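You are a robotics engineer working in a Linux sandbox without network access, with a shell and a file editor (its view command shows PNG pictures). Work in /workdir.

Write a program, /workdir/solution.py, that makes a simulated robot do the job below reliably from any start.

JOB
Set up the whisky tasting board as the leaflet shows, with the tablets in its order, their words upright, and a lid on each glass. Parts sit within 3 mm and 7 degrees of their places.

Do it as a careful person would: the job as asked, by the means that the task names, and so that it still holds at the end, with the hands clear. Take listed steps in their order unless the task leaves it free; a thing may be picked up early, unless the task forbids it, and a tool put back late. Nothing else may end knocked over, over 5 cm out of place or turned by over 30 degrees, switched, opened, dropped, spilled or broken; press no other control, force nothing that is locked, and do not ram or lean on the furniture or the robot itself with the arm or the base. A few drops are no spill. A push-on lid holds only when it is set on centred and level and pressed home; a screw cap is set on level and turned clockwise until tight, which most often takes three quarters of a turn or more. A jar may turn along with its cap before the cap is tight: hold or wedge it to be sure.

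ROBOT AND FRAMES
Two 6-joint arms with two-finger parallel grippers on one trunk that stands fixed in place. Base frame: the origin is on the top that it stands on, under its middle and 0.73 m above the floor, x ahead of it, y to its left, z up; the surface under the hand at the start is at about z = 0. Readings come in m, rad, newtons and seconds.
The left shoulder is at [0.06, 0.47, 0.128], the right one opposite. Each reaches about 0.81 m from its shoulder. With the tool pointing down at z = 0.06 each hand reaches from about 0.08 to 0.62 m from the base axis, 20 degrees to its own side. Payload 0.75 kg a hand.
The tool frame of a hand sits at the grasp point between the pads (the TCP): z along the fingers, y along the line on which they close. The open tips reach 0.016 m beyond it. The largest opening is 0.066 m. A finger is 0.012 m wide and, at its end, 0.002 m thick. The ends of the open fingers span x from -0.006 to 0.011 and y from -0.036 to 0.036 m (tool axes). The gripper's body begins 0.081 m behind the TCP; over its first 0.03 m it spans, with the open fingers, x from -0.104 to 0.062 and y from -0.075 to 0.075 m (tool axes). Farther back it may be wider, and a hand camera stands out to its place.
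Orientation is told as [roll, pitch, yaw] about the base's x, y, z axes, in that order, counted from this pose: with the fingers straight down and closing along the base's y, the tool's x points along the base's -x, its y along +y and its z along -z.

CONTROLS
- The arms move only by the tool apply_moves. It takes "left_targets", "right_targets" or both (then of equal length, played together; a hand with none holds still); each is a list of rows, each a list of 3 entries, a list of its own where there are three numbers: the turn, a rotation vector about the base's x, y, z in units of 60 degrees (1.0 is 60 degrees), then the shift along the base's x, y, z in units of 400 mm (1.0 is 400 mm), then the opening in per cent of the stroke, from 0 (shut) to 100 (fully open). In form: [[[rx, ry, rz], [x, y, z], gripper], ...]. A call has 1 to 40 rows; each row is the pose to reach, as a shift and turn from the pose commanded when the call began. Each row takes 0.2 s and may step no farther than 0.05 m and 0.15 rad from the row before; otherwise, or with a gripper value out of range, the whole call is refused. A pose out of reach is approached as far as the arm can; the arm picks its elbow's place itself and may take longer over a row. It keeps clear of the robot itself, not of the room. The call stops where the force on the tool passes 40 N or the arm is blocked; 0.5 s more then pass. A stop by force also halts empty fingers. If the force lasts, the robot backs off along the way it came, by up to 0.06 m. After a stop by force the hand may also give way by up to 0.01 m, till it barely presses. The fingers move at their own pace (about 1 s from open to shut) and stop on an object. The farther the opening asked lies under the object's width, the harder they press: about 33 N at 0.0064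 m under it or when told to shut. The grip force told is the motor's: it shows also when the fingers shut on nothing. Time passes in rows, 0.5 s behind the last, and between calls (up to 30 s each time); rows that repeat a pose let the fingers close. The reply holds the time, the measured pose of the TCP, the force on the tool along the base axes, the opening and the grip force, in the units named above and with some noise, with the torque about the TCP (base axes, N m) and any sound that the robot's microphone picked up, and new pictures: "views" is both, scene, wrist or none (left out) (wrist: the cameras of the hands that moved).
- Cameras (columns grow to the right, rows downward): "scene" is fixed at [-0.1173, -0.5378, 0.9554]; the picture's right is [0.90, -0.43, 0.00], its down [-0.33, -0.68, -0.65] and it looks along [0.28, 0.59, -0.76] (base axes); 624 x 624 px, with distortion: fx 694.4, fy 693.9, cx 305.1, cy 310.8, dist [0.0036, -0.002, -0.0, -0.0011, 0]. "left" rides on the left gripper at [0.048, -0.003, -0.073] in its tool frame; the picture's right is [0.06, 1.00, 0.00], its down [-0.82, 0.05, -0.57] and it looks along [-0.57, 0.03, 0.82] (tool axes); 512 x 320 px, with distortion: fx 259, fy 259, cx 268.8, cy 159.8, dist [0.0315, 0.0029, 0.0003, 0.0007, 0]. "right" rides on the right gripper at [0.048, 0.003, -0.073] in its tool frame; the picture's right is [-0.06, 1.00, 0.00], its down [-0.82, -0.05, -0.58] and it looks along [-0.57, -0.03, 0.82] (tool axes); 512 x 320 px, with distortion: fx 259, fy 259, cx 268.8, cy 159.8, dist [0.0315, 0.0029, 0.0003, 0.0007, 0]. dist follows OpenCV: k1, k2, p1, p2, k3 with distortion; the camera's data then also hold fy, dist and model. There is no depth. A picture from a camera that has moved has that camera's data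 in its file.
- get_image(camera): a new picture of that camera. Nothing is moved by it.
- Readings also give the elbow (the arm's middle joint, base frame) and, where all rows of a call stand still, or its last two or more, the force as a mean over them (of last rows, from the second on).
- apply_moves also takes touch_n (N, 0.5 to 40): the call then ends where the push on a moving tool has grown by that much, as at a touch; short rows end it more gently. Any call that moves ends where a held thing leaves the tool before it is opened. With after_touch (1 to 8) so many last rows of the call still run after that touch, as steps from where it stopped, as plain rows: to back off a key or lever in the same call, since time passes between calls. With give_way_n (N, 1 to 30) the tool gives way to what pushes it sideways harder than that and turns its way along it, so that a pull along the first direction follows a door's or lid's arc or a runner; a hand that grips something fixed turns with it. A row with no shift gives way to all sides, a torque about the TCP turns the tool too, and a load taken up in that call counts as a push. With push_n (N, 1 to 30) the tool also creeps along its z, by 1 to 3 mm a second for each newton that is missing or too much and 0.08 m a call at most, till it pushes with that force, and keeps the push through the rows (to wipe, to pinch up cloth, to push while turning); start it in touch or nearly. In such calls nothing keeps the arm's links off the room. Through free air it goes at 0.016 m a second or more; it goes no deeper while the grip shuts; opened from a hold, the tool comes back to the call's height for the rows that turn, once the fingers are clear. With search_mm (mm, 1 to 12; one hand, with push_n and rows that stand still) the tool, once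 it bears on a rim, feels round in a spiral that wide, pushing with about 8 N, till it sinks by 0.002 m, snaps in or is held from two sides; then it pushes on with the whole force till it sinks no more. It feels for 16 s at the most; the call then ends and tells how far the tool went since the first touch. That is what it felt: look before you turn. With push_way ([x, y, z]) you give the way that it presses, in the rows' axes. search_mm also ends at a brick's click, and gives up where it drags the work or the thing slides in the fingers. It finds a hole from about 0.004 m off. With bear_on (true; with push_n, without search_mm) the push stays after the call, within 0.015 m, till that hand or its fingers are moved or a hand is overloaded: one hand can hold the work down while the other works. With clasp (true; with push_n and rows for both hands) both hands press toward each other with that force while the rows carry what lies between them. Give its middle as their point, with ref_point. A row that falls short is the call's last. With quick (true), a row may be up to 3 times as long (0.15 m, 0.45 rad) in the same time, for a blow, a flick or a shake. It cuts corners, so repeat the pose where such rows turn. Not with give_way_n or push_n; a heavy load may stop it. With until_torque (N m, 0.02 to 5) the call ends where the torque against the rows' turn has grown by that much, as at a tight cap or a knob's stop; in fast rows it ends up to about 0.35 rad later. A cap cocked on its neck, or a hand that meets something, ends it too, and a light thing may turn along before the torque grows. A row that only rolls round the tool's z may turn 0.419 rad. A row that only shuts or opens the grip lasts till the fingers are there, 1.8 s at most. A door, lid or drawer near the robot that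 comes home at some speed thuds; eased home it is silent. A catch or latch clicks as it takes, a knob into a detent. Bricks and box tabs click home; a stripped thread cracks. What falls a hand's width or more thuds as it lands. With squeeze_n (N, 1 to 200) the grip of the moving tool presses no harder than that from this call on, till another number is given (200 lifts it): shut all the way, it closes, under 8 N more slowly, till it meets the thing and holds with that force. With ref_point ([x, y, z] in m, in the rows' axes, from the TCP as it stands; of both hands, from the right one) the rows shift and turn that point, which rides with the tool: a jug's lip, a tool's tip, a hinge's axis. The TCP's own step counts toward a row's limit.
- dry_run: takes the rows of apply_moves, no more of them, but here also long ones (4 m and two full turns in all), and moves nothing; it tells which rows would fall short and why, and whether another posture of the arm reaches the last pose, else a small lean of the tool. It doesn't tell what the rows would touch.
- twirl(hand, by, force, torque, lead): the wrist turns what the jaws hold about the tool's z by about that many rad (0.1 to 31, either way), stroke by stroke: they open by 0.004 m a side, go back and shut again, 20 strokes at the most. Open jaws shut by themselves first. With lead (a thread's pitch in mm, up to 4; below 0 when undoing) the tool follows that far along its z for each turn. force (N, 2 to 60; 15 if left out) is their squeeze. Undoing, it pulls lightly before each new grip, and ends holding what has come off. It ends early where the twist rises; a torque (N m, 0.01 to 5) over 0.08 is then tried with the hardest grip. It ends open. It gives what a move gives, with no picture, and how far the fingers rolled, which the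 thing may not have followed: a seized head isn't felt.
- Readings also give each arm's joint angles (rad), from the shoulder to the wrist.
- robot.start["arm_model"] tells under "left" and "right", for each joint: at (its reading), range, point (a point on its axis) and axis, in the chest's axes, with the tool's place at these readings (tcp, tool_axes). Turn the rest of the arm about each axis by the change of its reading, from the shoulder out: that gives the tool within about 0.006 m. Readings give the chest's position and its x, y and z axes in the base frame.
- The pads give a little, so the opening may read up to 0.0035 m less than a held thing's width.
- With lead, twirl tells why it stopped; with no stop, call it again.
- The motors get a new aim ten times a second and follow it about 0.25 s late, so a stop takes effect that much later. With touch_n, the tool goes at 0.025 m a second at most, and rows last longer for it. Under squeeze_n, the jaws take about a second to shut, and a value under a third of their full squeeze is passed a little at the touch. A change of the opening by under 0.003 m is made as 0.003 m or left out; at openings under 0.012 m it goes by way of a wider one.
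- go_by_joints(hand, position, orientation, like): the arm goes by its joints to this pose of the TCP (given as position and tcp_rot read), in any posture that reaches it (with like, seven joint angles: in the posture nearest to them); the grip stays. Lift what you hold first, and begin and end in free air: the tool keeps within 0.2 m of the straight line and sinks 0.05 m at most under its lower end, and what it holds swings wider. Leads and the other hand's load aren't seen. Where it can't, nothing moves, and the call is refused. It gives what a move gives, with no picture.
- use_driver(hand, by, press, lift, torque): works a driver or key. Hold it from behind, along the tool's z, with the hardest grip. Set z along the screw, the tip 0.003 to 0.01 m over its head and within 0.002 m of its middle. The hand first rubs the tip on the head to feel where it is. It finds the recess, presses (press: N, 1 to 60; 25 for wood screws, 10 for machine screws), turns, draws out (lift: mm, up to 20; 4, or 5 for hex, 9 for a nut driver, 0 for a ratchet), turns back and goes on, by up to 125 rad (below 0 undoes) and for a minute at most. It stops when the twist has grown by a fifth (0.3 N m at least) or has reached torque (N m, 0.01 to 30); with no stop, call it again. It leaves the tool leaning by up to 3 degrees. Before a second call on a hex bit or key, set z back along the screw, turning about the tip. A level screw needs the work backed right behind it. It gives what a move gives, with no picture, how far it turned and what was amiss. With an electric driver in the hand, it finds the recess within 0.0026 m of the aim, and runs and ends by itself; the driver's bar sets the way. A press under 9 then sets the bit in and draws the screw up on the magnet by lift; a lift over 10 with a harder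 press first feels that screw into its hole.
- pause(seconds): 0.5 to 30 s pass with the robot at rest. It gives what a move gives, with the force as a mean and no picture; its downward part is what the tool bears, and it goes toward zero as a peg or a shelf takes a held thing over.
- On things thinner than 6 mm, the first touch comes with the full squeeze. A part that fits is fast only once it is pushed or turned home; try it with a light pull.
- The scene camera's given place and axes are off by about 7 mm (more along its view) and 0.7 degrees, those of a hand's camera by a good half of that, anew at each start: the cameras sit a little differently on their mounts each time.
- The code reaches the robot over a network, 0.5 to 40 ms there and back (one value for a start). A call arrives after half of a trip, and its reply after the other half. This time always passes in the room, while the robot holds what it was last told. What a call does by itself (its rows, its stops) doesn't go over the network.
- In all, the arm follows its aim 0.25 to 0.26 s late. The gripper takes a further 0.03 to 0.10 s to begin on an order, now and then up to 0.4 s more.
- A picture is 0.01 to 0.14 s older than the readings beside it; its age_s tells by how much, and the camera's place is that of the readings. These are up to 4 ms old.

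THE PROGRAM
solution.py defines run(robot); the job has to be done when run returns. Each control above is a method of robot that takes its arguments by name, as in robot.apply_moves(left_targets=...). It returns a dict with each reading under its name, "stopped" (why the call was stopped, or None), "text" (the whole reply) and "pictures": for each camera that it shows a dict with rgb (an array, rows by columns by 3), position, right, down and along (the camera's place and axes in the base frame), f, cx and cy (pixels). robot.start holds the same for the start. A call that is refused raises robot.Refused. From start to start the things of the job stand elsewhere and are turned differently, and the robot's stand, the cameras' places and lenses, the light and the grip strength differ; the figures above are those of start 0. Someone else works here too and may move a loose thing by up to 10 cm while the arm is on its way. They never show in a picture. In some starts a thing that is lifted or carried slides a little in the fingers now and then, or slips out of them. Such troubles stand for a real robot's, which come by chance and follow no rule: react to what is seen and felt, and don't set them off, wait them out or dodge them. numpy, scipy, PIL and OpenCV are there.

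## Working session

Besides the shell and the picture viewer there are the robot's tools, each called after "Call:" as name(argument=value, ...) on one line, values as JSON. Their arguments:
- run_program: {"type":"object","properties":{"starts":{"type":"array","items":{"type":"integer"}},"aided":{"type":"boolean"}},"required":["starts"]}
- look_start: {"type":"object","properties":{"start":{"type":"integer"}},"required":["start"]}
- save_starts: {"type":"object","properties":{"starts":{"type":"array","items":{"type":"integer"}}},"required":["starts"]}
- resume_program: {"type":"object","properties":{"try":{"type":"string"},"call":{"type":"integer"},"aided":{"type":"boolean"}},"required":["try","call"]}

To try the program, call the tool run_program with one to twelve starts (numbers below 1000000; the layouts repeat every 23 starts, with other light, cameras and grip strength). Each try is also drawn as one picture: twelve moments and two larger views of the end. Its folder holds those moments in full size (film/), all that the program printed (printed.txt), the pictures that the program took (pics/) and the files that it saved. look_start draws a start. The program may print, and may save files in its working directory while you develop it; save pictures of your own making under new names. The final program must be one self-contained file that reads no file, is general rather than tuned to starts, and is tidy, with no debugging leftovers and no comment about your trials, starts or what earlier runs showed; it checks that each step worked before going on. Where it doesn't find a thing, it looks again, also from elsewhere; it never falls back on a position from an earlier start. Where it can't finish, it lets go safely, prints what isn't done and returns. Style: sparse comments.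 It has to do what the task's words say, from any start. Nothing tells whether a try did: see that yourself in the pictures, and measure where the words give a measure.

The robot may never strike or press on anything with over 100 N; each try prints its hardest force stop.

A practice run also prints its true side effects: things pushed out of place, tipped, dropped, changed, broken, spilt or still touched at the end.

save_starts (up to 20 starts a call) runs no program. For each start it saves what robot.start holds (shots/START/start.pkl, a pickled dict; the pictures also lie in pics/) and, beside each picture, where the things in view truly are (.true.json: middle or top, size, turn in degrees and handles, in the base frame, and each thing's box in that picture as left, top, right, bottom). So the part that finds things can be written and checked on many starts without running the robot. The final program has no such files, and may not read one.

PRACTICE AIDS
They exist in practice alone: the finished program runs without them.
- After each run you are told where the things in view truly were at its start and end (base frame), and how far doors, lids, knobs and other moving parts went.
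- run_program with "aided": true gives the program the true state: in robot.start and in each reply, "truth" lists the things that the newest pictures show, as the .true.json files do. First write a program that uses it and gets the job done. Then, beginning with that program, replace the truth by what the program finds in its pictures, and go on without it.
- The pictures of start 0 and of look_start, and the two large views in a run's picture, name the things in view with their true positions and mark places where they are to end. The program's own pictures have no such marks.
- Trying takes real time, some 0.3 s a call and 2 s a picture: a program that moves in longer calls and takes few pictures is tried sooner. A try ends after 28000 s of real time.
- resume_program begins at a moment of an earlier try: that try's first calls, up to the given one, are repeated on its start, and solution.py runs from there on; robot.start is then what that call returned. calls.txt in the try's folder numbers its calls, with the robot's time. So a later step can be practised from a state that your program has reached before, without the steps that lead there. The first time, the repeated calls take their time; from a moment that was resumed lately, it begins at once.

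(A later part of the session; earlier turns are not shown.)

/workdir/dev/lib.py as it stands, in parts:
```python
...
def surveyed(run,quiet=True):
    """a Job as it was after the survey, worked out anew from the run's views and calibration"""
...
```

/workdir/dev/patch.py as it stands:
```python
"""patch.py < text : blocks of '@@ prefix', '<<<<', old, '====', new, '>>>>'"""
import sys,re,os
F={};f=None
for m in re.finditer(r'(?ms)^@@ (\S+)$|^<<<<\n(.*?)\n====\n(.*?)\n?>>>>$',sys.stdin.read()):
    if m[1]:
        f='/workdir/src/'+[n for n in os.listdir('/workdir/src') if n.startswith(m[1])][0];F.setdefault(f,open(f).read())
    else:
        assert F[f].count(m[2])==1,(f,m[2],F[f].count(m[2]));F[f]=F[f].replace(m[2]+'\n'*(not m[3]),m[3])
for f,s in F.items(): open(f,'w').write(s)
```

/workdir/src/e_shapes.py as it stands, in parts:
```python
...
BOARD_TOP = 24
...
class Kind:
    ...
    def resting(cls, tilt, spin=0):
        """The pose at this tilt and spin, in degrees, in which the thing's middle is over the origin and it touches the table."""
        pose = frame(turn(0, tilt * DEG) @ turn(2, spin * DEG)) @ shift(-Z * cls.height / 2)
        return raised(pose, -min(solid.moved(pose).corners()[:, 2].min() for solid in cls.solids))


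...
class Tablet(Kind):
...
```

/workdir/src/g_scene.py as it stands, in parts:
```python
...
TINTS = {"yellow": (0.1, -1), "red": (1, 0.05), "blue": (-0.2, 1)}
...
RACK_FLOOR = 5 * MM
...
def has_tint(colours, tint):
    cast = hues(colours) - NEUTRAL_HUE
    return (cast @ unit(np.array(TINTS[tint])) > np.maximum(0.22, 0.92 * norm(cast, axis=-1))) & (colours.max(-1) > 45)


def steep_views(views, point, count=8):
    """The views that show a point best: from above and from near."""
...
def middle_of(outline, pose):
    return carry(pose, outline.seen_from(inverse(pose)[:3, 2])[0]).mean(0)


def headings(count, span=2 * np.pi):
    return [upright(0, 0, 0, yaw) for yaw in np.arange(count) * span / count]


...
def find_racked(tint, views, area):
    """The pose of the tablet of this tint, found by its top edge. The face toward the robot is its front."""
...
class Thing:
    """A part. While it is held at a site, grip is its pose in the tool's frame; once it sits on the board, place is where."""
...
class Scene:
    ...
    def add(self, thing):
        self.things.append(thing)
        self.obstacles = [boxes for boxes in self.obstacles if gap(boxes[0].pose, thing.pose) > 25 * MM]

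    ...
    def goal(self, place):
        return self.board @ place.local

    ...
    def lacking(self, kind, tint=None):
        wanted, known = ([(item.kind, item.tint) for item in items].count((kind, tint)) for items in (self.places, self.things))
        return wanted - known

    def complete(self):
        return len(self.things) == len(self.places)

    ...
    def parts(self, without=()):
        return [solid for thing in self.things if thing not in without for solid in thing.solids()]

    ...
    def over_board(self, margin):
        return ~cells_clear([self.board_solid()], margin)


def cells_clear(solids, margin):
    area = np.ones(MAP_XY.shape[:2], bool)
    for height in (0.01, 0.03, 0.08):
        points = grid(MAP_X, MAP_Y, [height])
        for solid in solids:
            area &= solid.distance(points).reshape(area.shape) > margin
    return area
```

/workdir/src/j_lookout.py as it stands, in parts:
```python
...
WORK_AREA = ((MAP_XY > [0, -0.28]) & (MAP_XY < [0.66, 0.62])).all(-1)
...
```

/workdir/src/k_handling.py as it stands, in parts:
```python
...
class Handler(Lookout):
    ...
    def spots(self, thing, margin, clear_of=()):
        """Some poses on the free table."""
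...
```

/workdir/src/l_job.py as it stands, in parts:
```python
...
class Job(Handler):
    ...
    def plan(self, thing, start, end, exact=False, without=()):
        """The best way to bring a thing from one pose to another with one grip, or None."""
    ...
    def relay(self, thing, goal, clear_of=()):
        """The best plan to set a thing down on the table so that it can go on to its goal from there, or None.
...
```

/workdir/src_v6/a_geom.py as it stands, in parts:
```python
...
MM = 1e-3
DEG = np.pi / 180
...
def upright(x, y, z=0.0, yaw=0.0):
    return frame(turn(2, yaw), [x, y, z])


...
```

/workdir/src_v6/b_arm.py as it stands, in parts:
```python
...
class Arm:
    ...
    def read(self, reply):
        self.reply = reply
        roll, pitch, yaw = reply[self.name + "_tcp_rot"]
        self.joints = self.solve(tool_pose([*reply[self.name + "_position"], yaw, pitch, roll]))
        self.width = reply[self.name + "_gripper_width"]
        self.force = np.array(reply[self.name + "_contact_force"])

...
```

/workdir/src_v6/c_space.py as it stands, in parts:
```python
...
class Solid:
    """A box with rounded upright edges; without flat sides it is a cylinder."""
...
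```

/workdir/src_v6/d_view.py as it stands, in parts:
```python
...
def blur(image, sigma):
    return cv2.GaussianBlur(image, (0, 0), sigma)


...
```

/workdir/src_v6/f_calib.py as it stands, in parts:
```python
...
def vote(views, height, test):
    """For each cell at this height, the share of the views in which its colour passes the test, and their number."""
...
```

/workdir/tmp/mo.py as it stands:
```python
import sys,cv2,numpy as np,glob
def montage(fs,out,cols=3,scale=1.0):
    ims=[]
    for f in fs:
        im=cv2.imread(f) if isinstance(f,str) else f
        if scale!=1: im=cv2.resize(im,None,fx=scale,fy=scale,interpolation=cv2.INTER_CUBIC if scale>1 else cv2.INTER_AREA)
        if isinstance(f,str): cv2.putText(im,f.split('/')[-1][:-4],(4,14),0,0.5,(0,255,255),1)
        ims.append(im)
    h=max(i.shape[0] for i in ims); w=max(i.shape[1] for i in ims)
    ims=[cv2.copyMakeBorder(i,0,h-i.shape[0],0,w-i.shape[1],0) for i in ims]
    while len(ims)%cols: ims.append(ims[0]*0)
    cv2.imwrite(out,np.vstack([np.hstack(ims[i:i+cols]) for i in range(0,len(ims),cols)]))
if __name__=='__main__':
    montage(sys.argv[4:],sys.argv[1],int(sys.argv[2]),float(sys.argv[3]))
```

```bash
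cd /workdir && python3 dev/show.py 029_start3 163 178 183 186 192 207 -s 0.9 && sed -n 1,93p src/g_scene.py
```

```text
# ---------------------------------------------------------------- finding things

TINTS = {"yellow": (0.1, -1), "red": (1, 0.05), "blue": (-0.2, 1)}
NEUTRAL_HUE = np.array([0.08, -0.25])
RESTING_PLAY = (0.2, 0.2, 6, 4, 4, 1.5)
FALLEN_PLAY = (5, 5, 6, 4, 4, 4)
RACK_FLOOR = 5 * MM


def learn_table(views):
    """Takes the commonest hue that each camera sees before the robot for the table's."""
    points = grid(np.arange(0.1, 0.5, 0.01), np.arange(-0.2, 0.5, 0.01), [0])[None]
    for arm in {view.arm for view in views}:
        seen = [colours_at(view, points, 0.55) for view in views if view.arm is arm]
        arm.table_hue = np.median(hues(np.vstack([colours[shown] for colours, shown in seen])), 0)


def is_table(view, colours):
    return norm(hues(colours) - view.arm.table_hue, axis=-1) < 0.13


def is_paper(view, colours):
    red, blue = np.moveaxis(hues(colours) - view.arm.table_hue, -1, 0)
    return (blue > 0.08) & (red < 0.25) & (colours[..., 1] > 110)


def is_brass(pose, views):
    """Whether a lid in this pose shows its colour or its glare. But for this, the rim of a bare glass would pass for a lid."""
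    dull = total = 0
    for view in views:
        colours, shown = colours_at(view, carry(pose, np.stack([circle(14, 8, 12), circle(19, 8, 12)]) * MM))
        blue = (hues(colours) - view.arm.table_hue)[..., 1]
        dull += (shown & (blue > -0.35) & (blue < 0.2) & (colours[..., 1] < 205)).sum()
        total += shown.sum()
    return dull <= 0.55 * total


def has_tint(colours, tint):
    cast = hues(colours) - NEUTRAL_HUE
    return (cast @ unit(np.array(TINTS[tint])) > np.maximum(0.22, 0.92 * norm(cast, axis=-1))) & (colours.max(-1) > 45)


def steep_views(views, point, count=8):
    """The views that show a point best: from above and from near."""
    merits = []
    for view in views:
        seen = carry(inverse(view.pose), point[None])
        steepness = (view.pose[2, 3] - point[2]) / norm(seen)
        merits.append((seen[0, 2] > 0.02 and steepness > 0.55 and view.shows(view.pixels(seen))[0]) * steepness ** 2 / norm(seen))
    return [views[i] for i in np.argsort(merits)[::-1][:count] if merits[i] > 0]


def scan(shapes, views, area, stride=1):
    """For cells of an area, how well the best of some outlines, each in its pose, matches there, and which that is."""
    scores, picks = np.zeros(area.shape), np.zeros(area.shape, int)
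    outline, pose = shapes[0]
    height, size = middle_of(outline, pose)[2], 4 + 10 * stride
    for i, j in grid(range(0, area.shape[0], size), range(0, area.shape[1], size)):
        tile = np.s_[i:i + size:stride, j:j + size:stride]
        cells = MAP_XY[tile][area[tile]]
        if len(cells):
            middle = cells.mean(0)
            moves = shift(np.c_[cells - middle, np.zeros(len(cells))])
            near = steep_views(views, np.r_[middle, height], 10 - 2 * stride)
            results = [match(outline, upright(*middle) @ pose, moves, near, 1 + stride) for outline, pose in shapes]
            results = np.array([total / (sight + 0.15 * len(near) + 0.3) for total, sight in results])
            scores[tile][area[tile]], picks[tile][area[tile]] = results.max(0), results.argmax(0)
    return scores, picks


def middle_of(outline, pose):
    return carry(pose, outline.seen_from(inverse(pose)[:3, 2])[0]).mean(0)


def headings(count, span=2 * np.pi):
    return [upright(0, 0, 0, yaw) for yaw in np.arange(count) * span / count]


def settle_fit(outline, pose, views, play=RESTING_PLAY, spreads=(3, 2, 1.5, 1, 1)):
    middle = middle_of(outline, pose)
    return fit(outline, pose, steep_views(views, middle), play, shift(middle), spreads)


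def find_spin(kind, pose, views):
    """Turns a thing about its own axis till it matches best."""
    if not kind.heading:
        return pose
    near, nudges = steep_views(views, middle_of(kind.outline, pose)), shift(grid(*[[-CELL, 0, CELL]] * 2, [0]))
    return max((pose @ T for T in headings(36)), key=lambda T: match(kind.outline, T, nudges, near, 2)[0].max())
```

View /workdir/tmp/a.png

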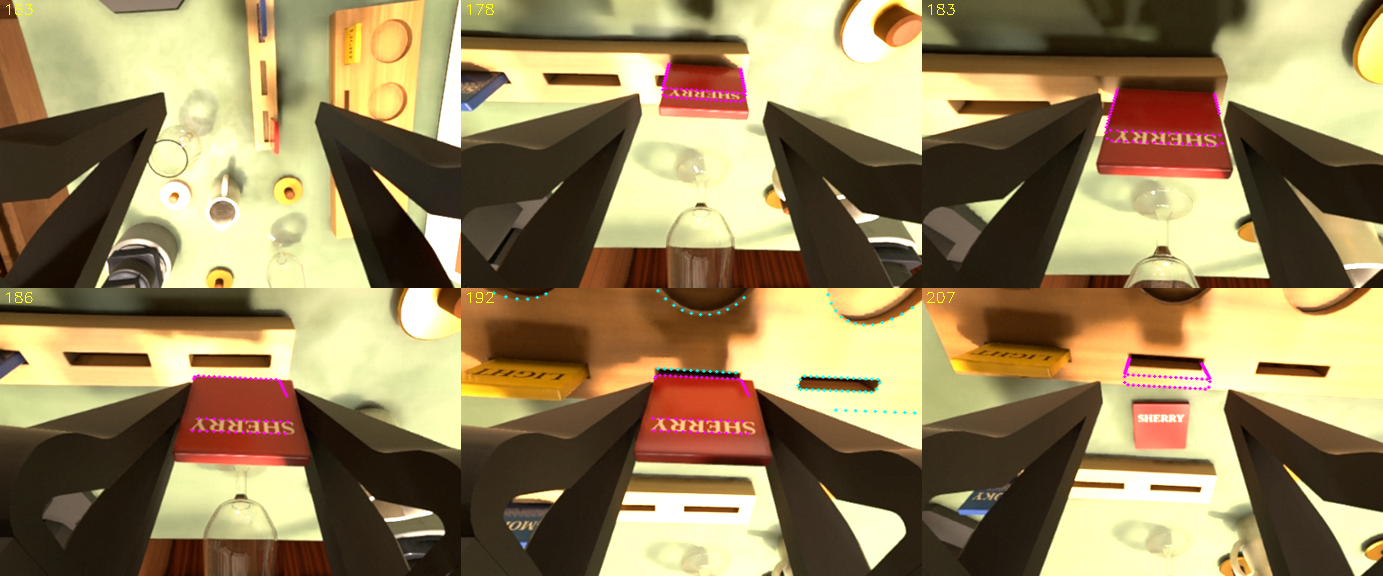

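```bash
cd /workdir && sed -n 94,320p src/g_scene.py
```

```text
def find_word(pose, views):
    """Turns a tablet in its plane till its word, which stands above its middle, is where it shows."""
    def clarity(pose):
        total = 0.0
        for view in steep_views(views, middle_of(Tablet.side_outline, pose)):
            face = 3 * np.sign((inverse(pose) @ view.pose)[1, 3])
            rows = grid((23, 25, 30.5, 32.5, 38, 40), [face], range(-15, 16, 2))[:, ::-1].reshape(3, -1, 3) * MM
            colours, shown = colours_at(view, carry(pose, rows))
            total += shown.all() * np.log(colours.mean((1, 2)) + 15) @ [-1, 2, -1]
        return abs(total)

    middle = shift(Z * Tablet.height / 2)
    return max(pose @ middle @ frame(turn(1, np.arange(4) * np.pi / 2)) @ inverse(middle), key=clarity)


def find_upright(kind, views, area, count, floor):
    """Poses of round things that stand on a floor of this height, or a little askew."""
    scores, _ = scan([(kind.body, shift(Z * floor))], views, area)
    poses = []
    for cell in peaks(scores, 0.04, count + 2):
        if scores[cell] < 0.38:
            break
        found = settle_fit(kind.outline, find_spin(kind, upright(*MAP_XY[cell], floor), views), views)
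        askew = settle_fit(kind.outline, found.pose, views, FALLEN_PLAY, COARSE + (1, 1))
        note("found?", kind.name, MAP_XY[cell] / MM, floor, scores[cell], found.support, askew.support, tilt_of(askew.pose) / DEG)
        if askew.support > found.support + 0.08 and tilt_of(askew.pose) > 4 * DEG:
            found = askew
        if scores[cell] + found.support > kind.proof:
            poses.append(found.pose)
    return poses[:count]


def find_fallen(kind, views, floors, falls):
    """Poses of things that lie or lean in areas with floors of given heights, the surest first."""
    rests = [T @ kind.resting(tilt, spin) for tilt, spin in falls
             for T in headings(31 if kind is Tablet else int(30 * np.sin(tilt * DEG)) + 1)]
    finds = []
    for floor, area in floors:
        shapes = [(kind.outline_at(rest), raised(rest, floor)) for rest in rests]
        scores, picks = scan(shapes, views, area, 2)
        for cell in filter(scores.__getitem__, peaks(scores, 0.012, 20)):
            outline, rest = shapes[picks[cell]]
            found = settle_fit(outline, upright(*MAP_XY[cell]) @ rest, views, FALLEN_PLAY, (5, 4, 3, 2, 1.5, 1, 1))
            finds.append((found.support * found.count / (found.count + 50), found.pose))
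    finds.sort(key=lambda find: -find[0])
    note("fallen?", kind.name, [(round(float(merit), 2), (pose[:3, 3] / MM).round().tolist(), round(tilt_of(pose) / DEG)) for merit, pose in finds[:4]])
    poses = [pose for merit, pose in finds if merit > max(kind.least, 0.55)]
    return [find_word(pose, views) if kind is Tablet else find_spin(kind, pose, views) for pose in poses]


def find_racked(tint, views, area):
    """The pose of the tablet of this tint, found by its top edge. The face toward the robot is its front."""
    shares, counts = vote(views, RACK_FLOOR + Tablet.height, lambda view, colours: has_tint(colours, tint))
    scores, yaws = place_oblong(shares, (0.022, 0.004), 0.012, np.arange(0, 180, 6) * DEG)
    scores *= area * np.clip((counts - 1) / 4, 0, 1)
    for cell in peaks(scores, 0.03, 2):
        guesses = upright(*MAP_XY[cell], RACK_FLOOR, yaws[cell]) @ shift(grid([0], np.arange(-3, 4) * 2.5 * MM, [0]))
        fits = [settle_fit(Tablet.outline, guess, views, RESTING_PLAY[:5] + (0.05,)) for guess in guesses]
        found = max(fits, key=lambda found: found.closeness)
        note("tablet?", tint, MAP_XY[cell] / MM, scores[cell], found.support)
        if scores[cell] > 0.3 and found.support > 0.62:
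            return [max(turned_alike(Tablet, found.pose), key=lambda pose: pose[:2, 1] @ pose[:2, 3])]
    return []


def find_leaflets(views, table):
    """Poses of the leaning sheets, found by their lower edges."""
    paper = vote(views, 0.0, is_paper)[0] - table
    ticks, yaws, scores = np.arange(-85, 86) * CELL, np.arange(-130, -49, 2) * DEG, []
    for yaw in yaws:
        along, back = (grid(ticks, ticks) @ turn(2, yaw)[:2, :2]).T.reshape(2, len(ticks), -1)
        inside = (abs(along) < 0.21) & (back > 0) & (back < 0.025)
        around = (abs(along) < 0.24) & (back > -0.015) & (back < 0.025) & ~inside
        scores.append(cv2.filter2D(paper, -1, inside / inside.sum() - around / around.sum()))
    scores, yaws = np.max(scores, 0), yaws[np.argmax(scores, 0)]
    guesses = [upright(*MAP_XY[cell], 0, yaws[cell]) for cell in peaks(scores, 0.38, 3) if scores[cell] > 0.65]
    return [fit(LEAFLET, T, views, (0.2, 0.2, 3, 8, 8, 1), spreads=(6, 4, 3, 2, 1.5, 1)).pose for T in guesses]


def read_order(leaflet, views):
    """The tints of the tablets in the leaflet's picture of the finished board, or None."""
    points = carry(leaflet @ LEAN, LEAFLET_TABLETS[:, None] + grid(*[np.arange(-2, 3) * MM] * 2, [0]))
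    seen = [colours for colours, shown in (colours_at(view, points, -1) for view in views) if shown.all()]
    if not seen:
        return None
    casts = hues(np.median(seen, (0, 2))) - NEUTRAL_HUE
    agreement = {order: min(unit(cast) @ unit(np.array(TINTS[tint])) * min(norm(cast) / 0.25, 1) for cast, tint in zip(casts, order))
                 for order in permutations(TINTS)}
    order = max(agreement, key=agreement.get)
    note("order", order, agreement[order], casts.ravel())
    return order if agreement[order] > 0.6 else None


def find_obstacles(views, area):
    """Stacks of boxes round whatever hides the table in an area, up to where the table shows past it."""
    _, labels = cv2.connectedComponents(cv2.morphologyEx(np.uint8(area), cv2.MORPH_OPEN, np.ones((3, 3))))
    stacks = [[] for _ in range(labels.max())]
    for label, solids in enumerate(stacks, 1):
        cells = MAP_XY[labels == label]
        for height in (0.04, 0.07, 0.11, 0.15, 0.2):
            middle, size, angle = cv2.minAreaRect(np.float32(cells))
            solids.append(Solid(upright(*middle, 0, angle * DEG), 0, height + 0.005, CELL, np.array(size) / 2))
            note("obstacle", np.array(middle) / MM, np.array(size) / MM, height)
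            seen = [(view, *colours_at(view, np.c_[cells, np.full(len(cells), height)][None])) for view in views]
            cells = cells[~np.any([shown & is_table(view, colours) for view, colours, shown in seen], 0)[0]]
            if len(cells) < 8:
                break
    return stacks


# ---------------------------------------------------------------- what is where

UNKNOWN = [block((-1, -1, 0), (1, 1, 0.14)), block((0.51, -1, 0), (1, 1, 0.27))]
LID_SEAT = 118.5 * MM

Place = namedtuple("Place", "name kind tint local under")


def board_places(order, far_first):
    """The places on the board, in the leaflet's order of steps."""
    def local(kind, x, y):
        return upright(x * MM, y * MM, BOARD_TOP * MM - kind.depth)

    stations = STATIONS[::-1] if far_first else STATIONS
    tablets = [Place(tint + " tablet", Tablet, tint, local(Tablet, x, SLOT_ROW), None) for x, tint in zip(STATIONS, order)]
    glasses = [Place("glass %d" % (STATIONS.index(x) + 1), Glass, None, local(Glass, x, GLASS_ROW), None) for x in stations]
    lids = [Place("lid on " + glass.name, Lid, None, raised(glass.local, LID_SEAT), glass) for glass in glasses]
    return tablets + glasses + lids + [Place("jug", Jug, None, local(Jug, JUG_SPOT, 0), None)]


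class Thing:
    """A part. While it is held at a site, grip is its pose in the tool's frame; once it sits on the board, place is where."""

    def __init__(self, kind, pose, tint=None):
        self.kind, self.pose, self.tint = kind, pose, tint
        self.name = "%s %s" % (tint, kind.name) if tint else kind.name
        self.site = self.grip = self.place = None
        self.bias = np.eye(4)

    @property
    def middle(self):
        return carry(self.pose, Z[None] * self.kind.sites[0].waist)[0]

    @property
    def fallen(self):
        return tilt_of(self.pose) > 0.5

    @property
    def outline(self):
        return self.kind.outline_at(self.pose)

    def solids(self):
        return [solid.moved(self.pose) for solid in self.kind.solids]


class Scene:
    """The table with its walls, what stands on it for good, what was seen but not recognised, and the things of the job."""

    def __init__(self):
        self.back, self.left = 0.63, 0.57
        self.unknown, self.board = UNKNOWN, None
        self.fixed, self.obstacles, self.things, self.places = [], [], [], []

    def add(self, thing):
        self.things.append(thing)
        self.obstacles = [boxes for boxes in self.obstacles if gap(boxes[0].pose, thing.pose) > 25 * MM]

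    def move_board(self, pose):
        pose = upright(*pose[:2, 3], 0, yaw_of(pose))
        for thing in self.things:
            if thing.place:
                thing.pose = pose @ inverse(self.board) @ thing.pose
        self.board = pose

    def goal(self, place):
        return self.board @ place.local

    def holder(self, place):
        return next((thing for thing in self.things if thing.place is place), None)

    def open_places(self):
        return [place for place in self.places if not self.holder(place)]

    def lacking(self, kind, tint=None):
        wanted, known = ([(item.kind, item.tint) for item in items].count((kind, tint)) for items in (self.places, self.things))
        return wanted - known

    def complete(self):
        return len(self.things) == len(self.places)

    def mask(self, view, without=()):
        """Leaves the things out of a view."""
        for thing in self.things:
            if thing not in without:
                view.hide(np.vstack([solid.corners() for solid in thing.solids()]), 3)

    def board_solid(self):
        return Solid(self.board, 0, BOARD_TOP * MM, 0, (0.17, 0.056))

    def parts(self, without=()):
        return [solid for thing in self.things if thing not in without for solid in thing.solids()]

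    def standing(self, without=()):
        return TRUNK + self.fixed + ([] if self.board is None else [self.board_solid()]) + self.parts(without)

    def solids(self, without=()):
        solids = sum(self.obstacles, self.standing(without)) + self.unknown + [block((-1, -1, -0.2), (1, 1, 0))]
        for inset, low, high in ((0.03, 0, 2), (0, 0.27, 0.35)):
            solids += [block((self.back + inset, -1, low), (2, 1, high)), block((-1, self.left + inset, low), (1, 2, high))]
        return solids

    def free(self, margin, more=(), without=()):
        """The cells of the table that lie so far from all that stands on it."""
        inside = (MAP_XY < [self.back - margin, self.left - margin]).all(-1)
        return inside & cells_clear(self.standing(without) + list(more), margin)

    def over_board(self, margin):
        return ~cells_clear([self.board_solid()], margin)


def cells_clear(solids, margin):
    area = np.ones(MAP_XY.shape[:2], bool)
    for height in (0.01, 0.03, 0.08):
        points = grid(MAP_X, MAP_Y, [height])
        for solid in solids:
            area &= solid.distance(points).reshape(area.shape) > margin
    return area
```

```bash
cd /workdir && cat dev/lib.py; cat tmp/flat.py; grep -n "arcsin" src/*.py
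```

```text
import glob,pickle,sys,os,json,time
sys.path.insert(0,'/workdir/tmp')
from mo import montage
def note(*a):
    with np.printoptions(precision=2,suppress=True,linewidth=200): print(*['%.2f'%x if isinstance(x,float) else x for x in a])
for _f in sorted(glob.glob('/workdir/src/*.py')): exec(compile(open(_f).read(),_f,'exec'))
np.set_printoptions(precision=2,suppress=True,linewidth=200)
class Still:
    def __init__(s,start): s.start=start
def load(run):
    d=f'/workdir/runs/{run}' if os.path.isdir(f'/workdir/runs/{run}') else sorted(glob.glob(f'/workdir/runs/{run}*'))[0];L=sum((pickle.load(open(f,'rb')) for f in sorted(glob.glob(d+'/log*.pkl'))),[])
    for n,k,o in L:
        for p in o.get('pictures',{}).values():
            if p['rgb'].ndim<3: p['rgb']=cv2.imdecode(p['rgb'],1)
    return L
def shot(s): return pickle.load(open(f'/workdir/shots/{s}/start.pkl','rb'))
def truth(s):
    T={}
    for c in('scene','left','right'):
        for t in json.load(open(f'/workdir/shots/{s%23}/pics/000_{c}.true.json'))['things']: T[t['name'],tuple(t['centre'])]=t
    return list(T.values())
def views_of(L):
    R=Still(L[0][2]);A={h:Arm(R,h) for h in('left','right')};V=[]
    for i,(n,k,o) in enumerate(L):
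        if n=='apply_moves':
            for h,p in o.get('pictures',{}).items():
                if h in A: A[h].read(o);v=View(A[h],p);v.i=i;v.o=o;V.append(v)
    return A,V
def bgr(v,gain=1): return np.clip(v.image[...,::-1]*gain,0,255).astype(np.uint8).copy()
def draw(im,v,outline,pose,k=1,col=(255,0,255),camera=None,off=(0,0)):
    T=inverse(v.pose if camera is None else camera)@pose;P,M,K=outline.seen_from(inverse(T)[:3,3]);uv=v.pixels(carry(T,P));ok=v.shows(uv)
    for u in uv[ok]: cv2.circle(im,tuple((((u-off+.5)*k-.5)*16).astype(int)),12,col,-1,cv2.LINE_AA,4)
    return im
def crop(v,outline,pose,size=400,gain=1.3,camera=None,both=False):
    T=inverse(v.pose if camera is None else camera)@pose;uv=v.pixels(carry(T,outline.seen_from(inverse(T)[:3,3])[0]));uv=np.clip(uv,0,v.size);c=(uv.min(0)+uv.max(0))/2;R=np.ptp(uv,axis=0).max()*.6+4;k=size/2/R;off=c-R
    im=cv2.warpAffine(bgr(v,gain),np.array([[k,0,k*(.5-off[0])-.5],[0,k,k*(.5-off[1])-.5]]),(size,size),flags=cv2.INTER_CUBIC);raw=im.copy()
    draw(im,v,outline,pose,k,camera=camera,off=off);cv2.putText(im,str(getattr(v,'i','')),(3,14),0,.5,(0,255,255));return np.hstack([raw,im]) if both else im
def survey(k):
    A,V=views_of(load(f'010_start{k}'));B,c=pickle.load(open('/workdir/tmp/cal.pkl','rb'))[k]
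    for h,a in A.items(): a.offsets,a.mount,a.seat=c[h]
    for v in V: v.place()
    return A,V,B
SURVEYS=(25,26,28,31,32,36,37,38,40,44)
def calibrated(run,k,upto=10**9):
    A,V=views_of(load(run));arms=list(A.values());b=[t for t in truth(k) if t['name']=='tasting board'][0];TB=upright(*b['centre'][:2],0,b['yaw']*DEG)
    W=[v for v in V if v.width>.06 and v.i<upto];S=[s for s in[sight_board(v,[TB],True)[1] for v in W] if s]
    F=[sight_fingers([v for v in W if v.arm is a]) for a in arms];B,m=calibrate(arms,TB,S,F)
    for v in V: v.place();v.maps={}
    return A,V,B
def plane(views,T,us,vs,med=True):
    P=carry(T,grid(vs,us,[0])[:,[1,0,2]]).reshape(len(vs),len(us),3);C=[]
    for v in views:
        c,ok=colours_at(v,P,-1);C.append(np.where(ok[...,None],c,np.nan))
    return np.nan_to_num(np.nanmedian(C,0))[...,::-1].astype(np.uint8).copy()
import warnings;warnings.simplefilter('ignore')
def restored(run,state=-1):
    """arms (calibrated as in the run), views by call number, board, marks by call number"""
    A,V=views_of(load(run));M,S=pickle.load(open(f'/workdir/runs/{run}/marks.pkl','rb'));c,B=S[state][:2]
    for h,a in A.items(): a.offsets,a.mount,a.seat=c[h]
    for v in V: v.place()
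    K={}
    for m in M: K.setdefault(m[0],[]).append(m[3])
    return A,{v.i:v for v in V},B,K
def delta(A,B): return np.r_[Rotation.from_matrix(B[:3,:3]@A[:3,:3].T).as_rotvec()/DEG,(B-A)[:3,3]/MM].round(1)
def mark(*a): return ''
def dump(w): return ' '.join('%s%s'%(t.name,(t.pose[:3,3]/MM).round().astype(int)) for t in w.scene.things)
def surveyed(run,quiet=True):
    """a Job as it was after the survey, worked out anew from the run's views and calibration"""
    global note
    A,V,B,K=restored(run,0);N=open(f'/workdir/runs/{run}/notes.txt').read().splitlines();n=int([l for l in N if 'STATE' in l][0].split()[0])
    L=load(run);J=Job(Still(L[0][2]));J.arms=[A['left'],A['right']];J.lens={a:View(a,L[0][2]['pictures'][a.name]) for a in J.arms}
    for a in J.arms: a.read(L[n][2])
    W=[v for i,v in V.items() if i<=n];J.look_round=lambda:W;J.calibrate=lambda v:0;J.scene.board=B;old=note
    if quiet: note=lambda*a:0
    J.survey();note=old;J.V,J.K,J.W=V,K,W
    return J
exec(open('/workdir/dev/lib.py').read())
for run in ('028_start300','028_start304','028_start321','027_start227','028_start307'):
    J=surveyed(run);out=[]
    for place in J.scene.places[:3]:
        t=[t for t in J.scene.things if t.tint==place.tint][0];r=[]
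        for spot in J.spots(t,35*MM)[:3]:
            t.pose=spot@Tablet.resting(90);t0=time.time();g=J.scene.goal(place)
            p=J.plan(t,t.pose,g,True);q=p or J.relay(t,g)
            r.append(q and '%s%.0f%s p%d>%d %.0fs'%('' if p else '~',q.cost,q.arm.name[0],round(q.arm.state_of(t.pose@inverse(q.grip))[4]/DEG),round(q.arm.state_of(q.goal@inverse(q.grip))[4]/DEG),time.time()-t0))
        t.pose,t.place=J.scene.goal(place),place;out.append(r)
    print(run,out,flush=True)
src/b_arm.py:91:        angles = [natural + wrap(yaw - natural), -np.arcsin(R[..., 2, 0]), np.arctan2(R[..., 2, 1], R[..., 2, 2])]
src/i_plan.py:23:    angles = np.c_[np.arctan2(lines[:, 1], lines[:, 0]) - np.pi / 2, np.zeros(len(lines)), np.arcsin(lines[:, 2].clip(-1, 1))]
```

```bash
cd /workdir && python3 dev/patch.py <<'E'
@@ b_
<<<<
-np.arcsin(R[..., 2, 0]), np.arctan2
====
-np.arcsin(R[..., 2, 0].clip(-1, 1)), np.arctan2
>>>>
@@ j_
<<<<
            self.find_missing(views)
            if scene.complete():
                break
====
            self.find_rack(views)
            self.find_missing(views)
            if scene.complete():
                break
>>>>
<<<<
    def find_missing(self, views):
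        scene, (_, counts) = self.scene, vote(views, 0.0, is_table)
        seen = WORK_AREA & (counts > 1)
        for tint in TINTS:
            for pose in find_racked(tint, views, seen) if scene.lacking(Tablet, tint) else []:
                scene.add(Thing(Tablet, pose, tint))
                scene.fixed.append(Solid(pose, -RACK_FLOOR, 0.01, 0, (0.036, 0.016)))
            if scene.lacking(Tablet, tint):
                shares = [vote(views, height * MM, lambda _, colours: has_tint(colours, tint))[0] for height in (6, 18, 30, 45)]
                area = seen & (blur(np.max(shares, 0), 2) > 0.3) & cells_clear(scene.parts(), 0)
                floors = [(0, area), (12 * MM, area), (BOARD_TOP * MM, area & scene.over_board(0))]
====
    def find_rack(self, views):
        scene, (_, counts) = self.scene, vote(views, 0.0, is_table)
        for tint in TINTS:
            for pose in find_racked(tint, views, WORK_AREA & (counts > 1)) if scene.lacking(Tablet, tint) else []:
                scene.add(Thing(Tablet, pose, tint))
                scene.fixed.append(Solid(pose, -RACK_FLOOR, 0.01, 0, (0.036, 0.016)))

    def find_missing(self, views):
        scene, (_, counts) = self.scene, vote(views, 0.0, is_table)
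        seen = WORK_AREA & (counts > 1)
        for tint in TINTS:
            if scene.lacking(Tablet, tint):
                shares = [vote(views, height * MM, lambda _, colours: has_tint(colours, tint))[0] for height in (6, 18, 30, 45)]
                area = seen & (blur(np.max(shares, 0), 2) > 0.3) & cells_clear(scene.parts(), 0)
                floors = [(0, area), (9 * MM, area), (18 * MM, area), (BOARD_TOP * MM, area & scene.over_board(0))]
>>>>
E
cat > tmp/t1.py <<'E'
exec(open('/workdir/dev/lib.py').read())
J=surveyed('029_start3');S=J.scene
y,r,b=[[t for t in S.things if t.tint==c][0] for c in TINTS]
y.pose,y.place=S.goal(S.places[0]),S.places[0]
for lo,hi in ((160,175),(208,222),(223,236),(237,250),(251,264),(265,278),(279,292)):
    S.things=[t for t in S.things if t.tint!='red']
    t0=time.time();J.find_missing([v for i,v in J.V.items() if lo<i<=hi]);t=S.things[-1]
    print(hi,t.name,t.pose[:3,3]/MM,t.pose[:3,2],'%.0fs'%(time.time()-t0))
    t0=time.time();g=S.goal(S.places[1]);p=J.plan(t,t.pose,g,True);s=J.plan(t,t.pose,t.pose);q=p or J.relay(t,g)
    print('   ',p and p.cost,s and s.cost,q and q.cost,'%.0fs'%(time.time()-t0))
E
python3 tmp/t1.py
```

```text
fallen? tablet [(0.86, [228.0, 192.0, 19.0], 2), (0.86, [228.0, 192.0, 18.0], 2), (0.86, [227.0, 192.0, 19.0], 2), (0.86, [228.0, 192.0, 19.0], 2)]
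175 red tablet [227.91 214.03  40.47] [-0.04 -1.    0.  ] 9s
    None 1.054747466979506 None 3s
fallen? tablet [(0.77, [276.0, 197.0, 9.0], 96), (0.75, [277.0, 197.0, 4.0], 91), (0.74, [277.0, 197.0, 4.0], 91), (0.73, [273.0, 240.0, 5.0], 86)]
222 red tablet [252.63 217.13   5.52] [1.   0.07 0.05] 13s
    None 4.414567549487053 None 5s
fallen? tablet [(0.83, [277.0, 197.0, 2.0], 86), (0.82, [277.0, 197.0, 3.0], 88), (0.82, [277.0, 197.0, 3.0], 88), (0.65, [275.0, 238.0, -6.0], 70)]
236 red tablet [252.99 216.97   5.23] [ 0.99  0.09 -0.06] 10s
    None 12.197673742141511 None 4s
fallen? tablet [(0.77, [253.0, 216.0, 6.0], 93), (0.73, [277.0, 197.0, 4.0], 87), (0.73, [277.0, 197.0, 4.0], 88), (0.72, [277.0, 197.0, 4.0], 87)]
250 red tablet [252.83 216.47   6.49] [ 0.99  0.09 -0.05] 14s
    None 6.119918862222771 None 6s
fallen? tablet [(0.72, [277.0, 196.0, 4.0], 85), (0.72, [276.0, 196.0, 4.0], 86), (0.71, [276.0, 196.0, 5.0], 86), (0.71, [277.0, 201.0, -11.0], 66)]
264 red tablet [252.89 216.64   3.97] [0.99 0.07 0.08] 13s
    None 5.833940879645377 None 6s
fallen? tablet [(0.82, [276.0, 197.0, 7.0], 94), (0.82, [276.0, 197.0, 7.0], 94), (0.82, [276.0, 197.0, 7.0], 94), (0.71, [276.0, 199.0, -2.0], 75)]
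278 red tablet [252.54 218.04   6.51] [ 1.    0.06 -0.06] 13s
    None 6.699851601785375 None 5s
fallen? tablet [(0.71, [277.0, 196.0, 5.0], 89), (0.7, [277.0, 196.0, 5.0], 89), (0.69, [277.0, 196.0, 5.0], 89), (0.67, [277.0, 197.0, 3.0], 77)]
292 red tablet [253.07 216.66   4.4 ] [1.   0.08 0.03] 12s
    None 4.563242879311586 None 7s
```

```bash
cd /workdir && cat src/c_space.py | sed -n 1,172p
```

```text
# ---------------------------------------------------------------- free space

class Solid:
    """A box with rounded upright edges; without flat sides it is a cylinder."""

    def __init__(self, pose, low, high, radius=0.0, half=(0.0, 0.0)):
        self.pose, self.low, self.high, self.radius, self.half = pose, low, high, radius, half
        self.back = inverse(pose).astype(np.float32)
        ends = [(-h - radius, h + radius) for h in half]
        corners = carry(pose, grid(*ends, (low, high)))
        self.bounds = corners.min(0), corners.max(0)

    def moved(self, T):
        return Solid(T @ self.pose, self.low, self.high, self.radius, self.half)

    def corners(self):
        rim = circle(self.radius, 0, 12)[:, None] + grid(*[(-h, h) for h in self.half], (self.low, self.high))
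        return carry(self.pose, rim.reshape(-1, 3))

    def distance(self, points):
        x, y, z = self.back[:3, :3] @ points.T + self.back[:3, 3:]
        x, y = abs(x) - self.half[0], abs(y) - self.half[1]
        side = np.sqrt(np.maximum(x, 0) ** 2 + np.maximum(y, 0) ** 2) + np.minimum(np.maximum(x, y), 0) - self.radius
        end = np.maximum(self.low - z, z - self.high)
        return np.sqrt(np.maximum(side, 0) ** 2 + np.maximum(end, 0) ** 2) + np.minimum(np.maximum(side, end), 0)


def block(low, high):
    low, high = np.array(low, float), np.array(high, float)
    middle = (low + high) / 2
    return Solid(upright(*middle[:2]), low[2], high[2], half=(high - middle)[:2])


def rod(a, b, radius):
    z = unit(b - a)
    x = unit(np.cross(z, X if abs(z[0]) < 0.9 else Y))
    return Solid(frame(np.stack([x, np.cross(z, x), z], 1), a), -radius, norm(b - a) + radius, radius)


def beads(first, last, count):
    """A row of balls, each as x, y, z and radius, from millimetres."""
    return np.linspace(first, last, count) * MM


FINGER_BALLS = np.vstack([
    beads((0, 1, 13, 2.8), (-22, 8, -48, 8), 7),
    beads((7, 1, 13, 2.8), (24, 24, -58, 12), 8),
    beads((26, 10, -64, 13), (-16, 18, -68, 15), 3),
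])
BODY_BALLS = np.vstack([
    beads((12, -58, -97, 19), (12, 58, -97, 19), 6),
    beads((-14, -58, -97, 19), (-14, 58, -97, 19), 6),
    beads((48, -5, -76, 17), (48, 5, -88, 17), 2),
    beads((-50, 0, -112, 26), (-85, -6, -108, 28), 2),
    beads((-85, 6, -108, 28), (-85, 0, -135, 28), 2),
    beads((0, 0, -125, 40), (0, 0, -186, 42), 3),
])
LINK_SHARES = np.array([[0.5, 0.5, 0, 0], [0, 1, 0, 0]] + [[0, 0, 1 - k, k] for k in (0, 0.2, 0.4, 0.6, 0.8)])
LINK_RADII = np.array([35, 60, 40, 38, 38, 42, 42]) * MM
REACH_OUT = 50 * MM
TRUNK = [Solid(np.eye(4), 0, 0.9, 0.035), Solid(np.eye(4), 0, 0.07, 0.052)]
# The robot, going by its readings, keeps these balls of the hand off the axis of the arm's foot.
WARY_BALLS = np.array([(-1, 39, -65, 154), (58, 11, -112, 118), (-3, 34, -7, 136)]) * MM


def mirrored(balls):
    return np.vstack([balls, balls * [1, -1, 1, 1]])


def hand_balls(opening):
    return np.vstack([mirrored(FINGER_BALLS + [0, opening / 2, 0, 0]), BODY_BALLS])


def ball_gaps(solids, centres, radii):
    """The free distance round each set of balls, up to REACH_OUT."""
    points = centres.reshape(-1, 3).astype(np.float32)
    radii = np.broadcast_to(radii, centres.shape[:-1]).ravel().astype(np.float32)
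    gaps = np.full(len(points), REACH_OUT, np.float32)
    reach = radii + np.float32(REACH_OUT)
    low, high = np.ascontiguousarray(points.T - reach), np.ascontiguousarray(points.T + reach)
    for solid in solids:
        (x0, y0, z0), (x1, y1, z1) = np.float32(solid.bounds)
        near = np.flatnonzero((low[2] < z1) & (low[0] < x1) & (low[1] < y1) & (high[0] > x0) & (high[1] > y0) & (high[2] > z0))
        if len(near):
            gaps[near] = np.minimum(gaps[near], solid.distance(points[near]) - radii[near])
    return gaps.reshape(centres.shape[:-1]).min(-1)


def gaps_at(solids, poses, balls):
    return ball_gaps(solids, carry(poses, balls[:, :3]), balls[:, 3])


class Space:
    """Where one arm may be, with a given opening and load, among the given solids."""

    def __init__(self, arm, solids, opening, load=None):
        self.arm, self.solids = arm, solids
        self.balls = hand_balls(opening) if load is None else np.vstack([hand_balls(opening), load])

    def room(self, states):
        """Clearance of each state; it is negative where the joints can't reach."""
        states = np.asarray(states, float)
        flat = states.reshape(-1, 6)
        arm, T = self.arm, tool_pose(flat)
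        q = arm.joints_for(T)
        q[:, 5] = q[:, 0] - flat[:, 3] + wrap(q[:, 5] - q[:, 0] + flat[:, 3])
        slack = np.minimum(q - JOINT_LOW, JOINT_HIGH - q).min(-1) - 2 * DEG
        room = np.minimum(slack * 0.3 + 8 * MM, REACH_OUT)
        room[slack < 0] = slack[slack < 0] * 0.3 - 20 * MM
        ok = slack >= 0
        if ok.any():
            read = arm.forward(q[ok])
            room[ok] = np.min([room[ok], gaps_at(self.solids + arm.base, T[ok], self.balls),
                               ball_gaps(self.solids, LINK_SHARES @ arm.true_links(q[ok]), LINK_RADII),
                               gaps_at([arm.core], read, mirrored(WARY_BALLS)), gaps_at(TRUNK, read, BODY_BALLS) - 4 * MM], 0)
        return room.reshape(states.shape[:-1])

    def polar(self, states):
        d = states[..., :2] - self.arm.shoulder[:2]
        return np.concatenate([np.stack([norm(d, axis=-1), np.arctan2(d[..., 1], d[..., 0])], -1), states[..., 2:]], -1)

    def unpolar(self, s):
        xy = self.arm.shoulder[:2] + s[..., :1] * np.stack([np.cos(s[..., 1]), np.sin(s[..., 1])], -1)
        return np.concatenate([xy, s[..., 2:]], -1)

    def route(self, start, goal, cruise=0.0, steady=False):
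        """A smooth way between two states as (states, clearances), or None.

        It keeps the tool above cruise where it can; if steady, the pitch changes no more than it must.
        """
        rng = np.random.default_rng(0)
        a, b = self.polar(start), self.polar(goal)
        ends = self.room([start, goal])
        far = norm(goal[:3] - start[:3])
        share = np.array([0, 0, 0.15, 0.5, 0.85, 1, 1])[:, None]
        mean = a + share * (b - a)
        mean[1:-1, 2] = np.maximum(mean[1:-1, 2], min(max(a[2], b[2], cruise), min(a[2], b[2]) + far))
        spread = np.array([0.03, 0.08, 0.05, 0.2, 0.03 if steady else 0.15, 0]) * np.array([0, 0.5, 1, 1.3, 1, 0.5, 0])[:, None]
        count = int(np.clip(20 + far / 0.015 + abs(b[3] - a[3]) / 0.2, 24, 56))
        best = np.inf, None, None
        for _ in range(14):
            scale = np.array([0.3, 0.6, 1.0, 1.6])[np.arange(48) % 4, None, None] * (0.5 if best[1] is not None else 1)
            knots = mean + spread * scale * rng.normal(size=(48, 7, 6))
            knots[0] = mean
            ways = self.unpolar(spline(count) @ knots)
            room = self.room(ways)
            steps = norm(np.diff(ways, axis=1) * STRIDE, axis=-1)
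            out = [norm((ways - end) * STRIDE, axis=-1) for end in (start, goal)]
            needed = np.minimum(np.minimum(ends[0] - 1.5 * MM + 0.08 * out[0], ends[1] - 1.5 * MM + 0.08 * out[1]), 10 * MM)
            wanted = np.minimum(np.minimum(ends[0] + 0.5 * out[0], ends[1] + 0.5 * out[1]), 35 * MM)
            level = np.minimum(cruise, np.minimum(*(end[2] + 2 * norm(ways[..., :2] - end[:2], axis=-1) for end in (start, goal))))
            lack = np.maximum(needed - room, 0).max(1)
            cost = (steps.sum(1) + 40 * np.maximum(wanted - room, 0).mean(1) + 5 * np.maximum(wanted - room, 0).max(1)
                    + 10 * np.maximum(level - ways[..., 2], 0).mean(1) + (lack > 0) * (2 + 50 * lack))
            i = cost.argmin()
            mean = knots[i]
            if lack[i] == 0:
                gain, best = best[0] - cost[i], (cost[i], ways[i], room[i])
                if gain < 0.02 or cost[i] < 1.1 * steps[i].sum():
                    break
        return None if best[1] is None else best[1:]


STRIDE = np.array([1, 1, 1, 0.08, 0.15, 0.15])


def spline(count, knots=7):
    """Weights that turn knots into a smooth line from the first to the last."""
    ticks = np.r_[0, 0, np.linspace(0, 1, knots - 1), 1, 1]
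    return BSpline(ticks, np.eye(knots), 2)(np.linspace(0, 1, count))
```

```bash
cd /workdir && cat > tmp/t2.py <<'E'
exec(open('/workdir/dev/lib.py').read())
J=surveyed('029_start3');S=J.scene
y,r,b=[[t for t in S.things if t.tint==c][0] for c in TINTS]
y.pose,y.place=S.goal(S.places[0]),S.places[0]
r.pose=upright(.274,.219,0,95*DEG)@Tablet.resting(90);print(r.pose)
g=S.goal(S.places[1]);print(J.plan(r,r.pose,r.pose).cost)
sp=J.spots(r,45*MM);print(len(sp))
for s in sp:
    o=[]
    for T in headings(8):
        P=upright(*s[:2,3])@T@Tablet.resting(90);a=J.plan(r,r.pose,P);b_=J.plan(r,P,g,True)
        o.append('%3s/%-3s'%(round(a.cost) if a else '-',round(b_.cost) if b_ else '-'))
    print((s[:2,3]/MM).round(),*o)
E
python3 tmp/t2.py
```

```text
[[-0.09 -0.    1.    0.25]
 [ 1.   -0.    0.09  0.22]
 [ 0.    1.    0.    0.  ]
 [ 0.    0.    0.    1.  ]]
8.296626310812478
40
[ 375. -191.]   -/-     -/-     -/-     -/-     -/-     -/-     -/-     -/-  
[318. 511.]   9/-     8/-     8/-     9/-     8/-     9/-     9/-     9/-  
[204. 520.]  11/-     -/-    11/-     -/-    11/-     -/-     -/-     -/-  
[489. 517.]   -/-     -/-     -/-     9/-     -/-     9/-     9/-     -/-  
[ 147. -173.]  10/-     -/-    11/-     -/-    10/-     -/-    11/-    13/-  
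[  69. -197.]   -/-     -/-     -/-     -/-     -/-     -/-     -/-    14/-  
[414. -59.]  10/-    10/-    11/-    10/-    10/-    10/-    11/-    10/-  
[258. 505.]   9/-     8/-     8/-     8/-     8/-     9/-     9/-     9/-  
[297. 388.]   9/-     8/-     8/-     8/-     8/-     9/-     9/-     9/-  
[342. -59.]   9/-     9/-     9/-     9/-     9/-     9/-     9/-     9/-  
[354. 445.]   9/-     8/-     8/-     8/-     8/-     9/-     9/-     9/-  
[321. -86.]  10/-    10/-    10/-     -/-    10/-    10/-    10/-    13/-  
[ 447. -119.]   -/-    13/-     -/-     -/-     -/-     -/-     -/-     -/-  
[132. 280.]   9/-     -/-     9/-     -/-     9/-     -/-     9/-    10/-  
[387. 448.]   9/-     8/-     8/-     8/-     9/-     9/-     9/-     9/-  
[ 159. -134.]   9/-    10/-     9/-     9/-     9/-     9/-    10/-    10/-  
[255. 469.]   9/-     8/-     8/-     8/-     8/-     9/-     9/-     9/-  
[138. 313.]   -/-     -/-     9/-     -/-     -/-     -/-     -/-     -/-  
[ 312. -125.]  10/-    10/-    11/-    11/-    10/-    10/-    12/-    11/-  
[333. 418.]   9/-     8/-     8/-     8/-     8/-     9/-     9/-     9/-  
[291. 454.]   9/-     8/-     8/-     8/-     8/-     9/-     9/-     9/-  
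[270. 412.]   9/-     8/-     8/-     8/-     8/-     9/-     9/-     9/-  
[360. 397.]   9/-     8/-     8/-     8/-     8/-     9/-     9/-     9/-  
[387. 526.]   9/-     9/-     9/-     9/-     9/-     9/-     9/-     9/-  
[  66. -125.]   -/-     9/-     -/-     9/-     -/-    10/-     -/-    10/-  
[ 204. -149.]  10/-    10/-    10/-    10/-    10/-    10/-    10/-    11/-  
[ 381. -110.]  12/-    11/-     -/-     -/-     -/-     -/-     -/-     -/-  
[276. -83.]  10/-     -/-     -/-     -/-     -/-     -/-     -/-     -/-  
[ 114. -200.]  12/-     -/-     -/-     -/-     -/-     -/-     -/-     -/-  
[ 411. -110.]  13/-    12/-     -/-     -/-     -/-     -/-     -/-     -/-  
[393. 397.]   9/-     8/-     8/-     8/-     9/-     9/-     9/-     9/-  
[ 219. -119.]   -/-     -/-    10/-     -/-     -/-    13/-    11/-    11/-  
[342. 484.]   9/-     8/-     8/-     8/-     8/-     9/-     9/-     9/-  
[123.   7.]   9/-     9/-     8/-     9/-     9/-     9/-     9/-     9/-  
[ 102. -170.]  10/-     -/-    10/-     -/-    10/-     -/-    10/-    12/-  
[441. 523.]   -/-     9/-     -/-     9/-     -/-     9/-     -/-     9/-  
[228. 496.]   9/-     9/-     8/-     9/-     9/-     -/-     9/-     -/-  
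[ 369. -149.]  13/-    12/-     -/-     -/-     -/-     -/-     -/-     -/-  
[369. 499.]   9/-     8/-     8/-     8/-     8/-     9/-     9/-     9/-  
[ 276. -125.]  10/-    10/-    10/-    10/-    10/-    10/-    10/-    10/-  
```

```bash
cd /workdir && grep -n "def colours_at" -A22 src/d_view.py && cat > tmp/t3.py <<'E'
exec(open('/workdir/dev/lib.py').read())
cases=[]
fw=find_word
def find_word(pose,views):
    cases.append((pose,views,cur));return pose
for run,L in (('029_start3',[('yellow',95,112),('red',160,175),('red',208,222),('red',251,264)]),('029_start0',[('yellow',97,113),('red',215,231),('blue',313,329)]),('029_start1',[('yellow',94,110),('red',164,180),('blue',230,246)]),('029_start4',[('yellow',93,109),('red',230,246),('blue',294,310)])):
    J=surveyed(run);S=J.scene
    for tint,lo,hi in L:
        old=list(S.things);S.things=[t for t in S.things if t.tint!=tint];cur=tint;n=len(cases)
        J.find_missing([v for i,v in J.V.items() if lo<i<=hi]);del cases[n+1:];S.things=old
out=[]
for pose,views,tint in cases:
    vs=steep_views(views,middle_of(Tablet.side_outline,pose))
    for v in vs: v.o=None;v.maps={};v.arm.robot=None;v.arm.reply=None
    out.append((pose,vs,tint))
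import dill
E
sed -i 's/^import dill/pickle.dump(out,open("tmp\/words.pkl","wb"))/' tmp/t3.py; python3 tmp/t3.py
```

```text
Traceback (most recent call last):
  File "/workdir/tmp/t3.py", line 1, in <module>
    exec(open('tmp/tabs.py').read())
    ~~~~^^^^^^^^^^^^^^^^^^^^^^^^^^^^
  File "<string>", line 6, in <module>
  File "<string>", line 58, in restored
  File "<string>", line 23, in views_of
IndexError: list index out of range
```

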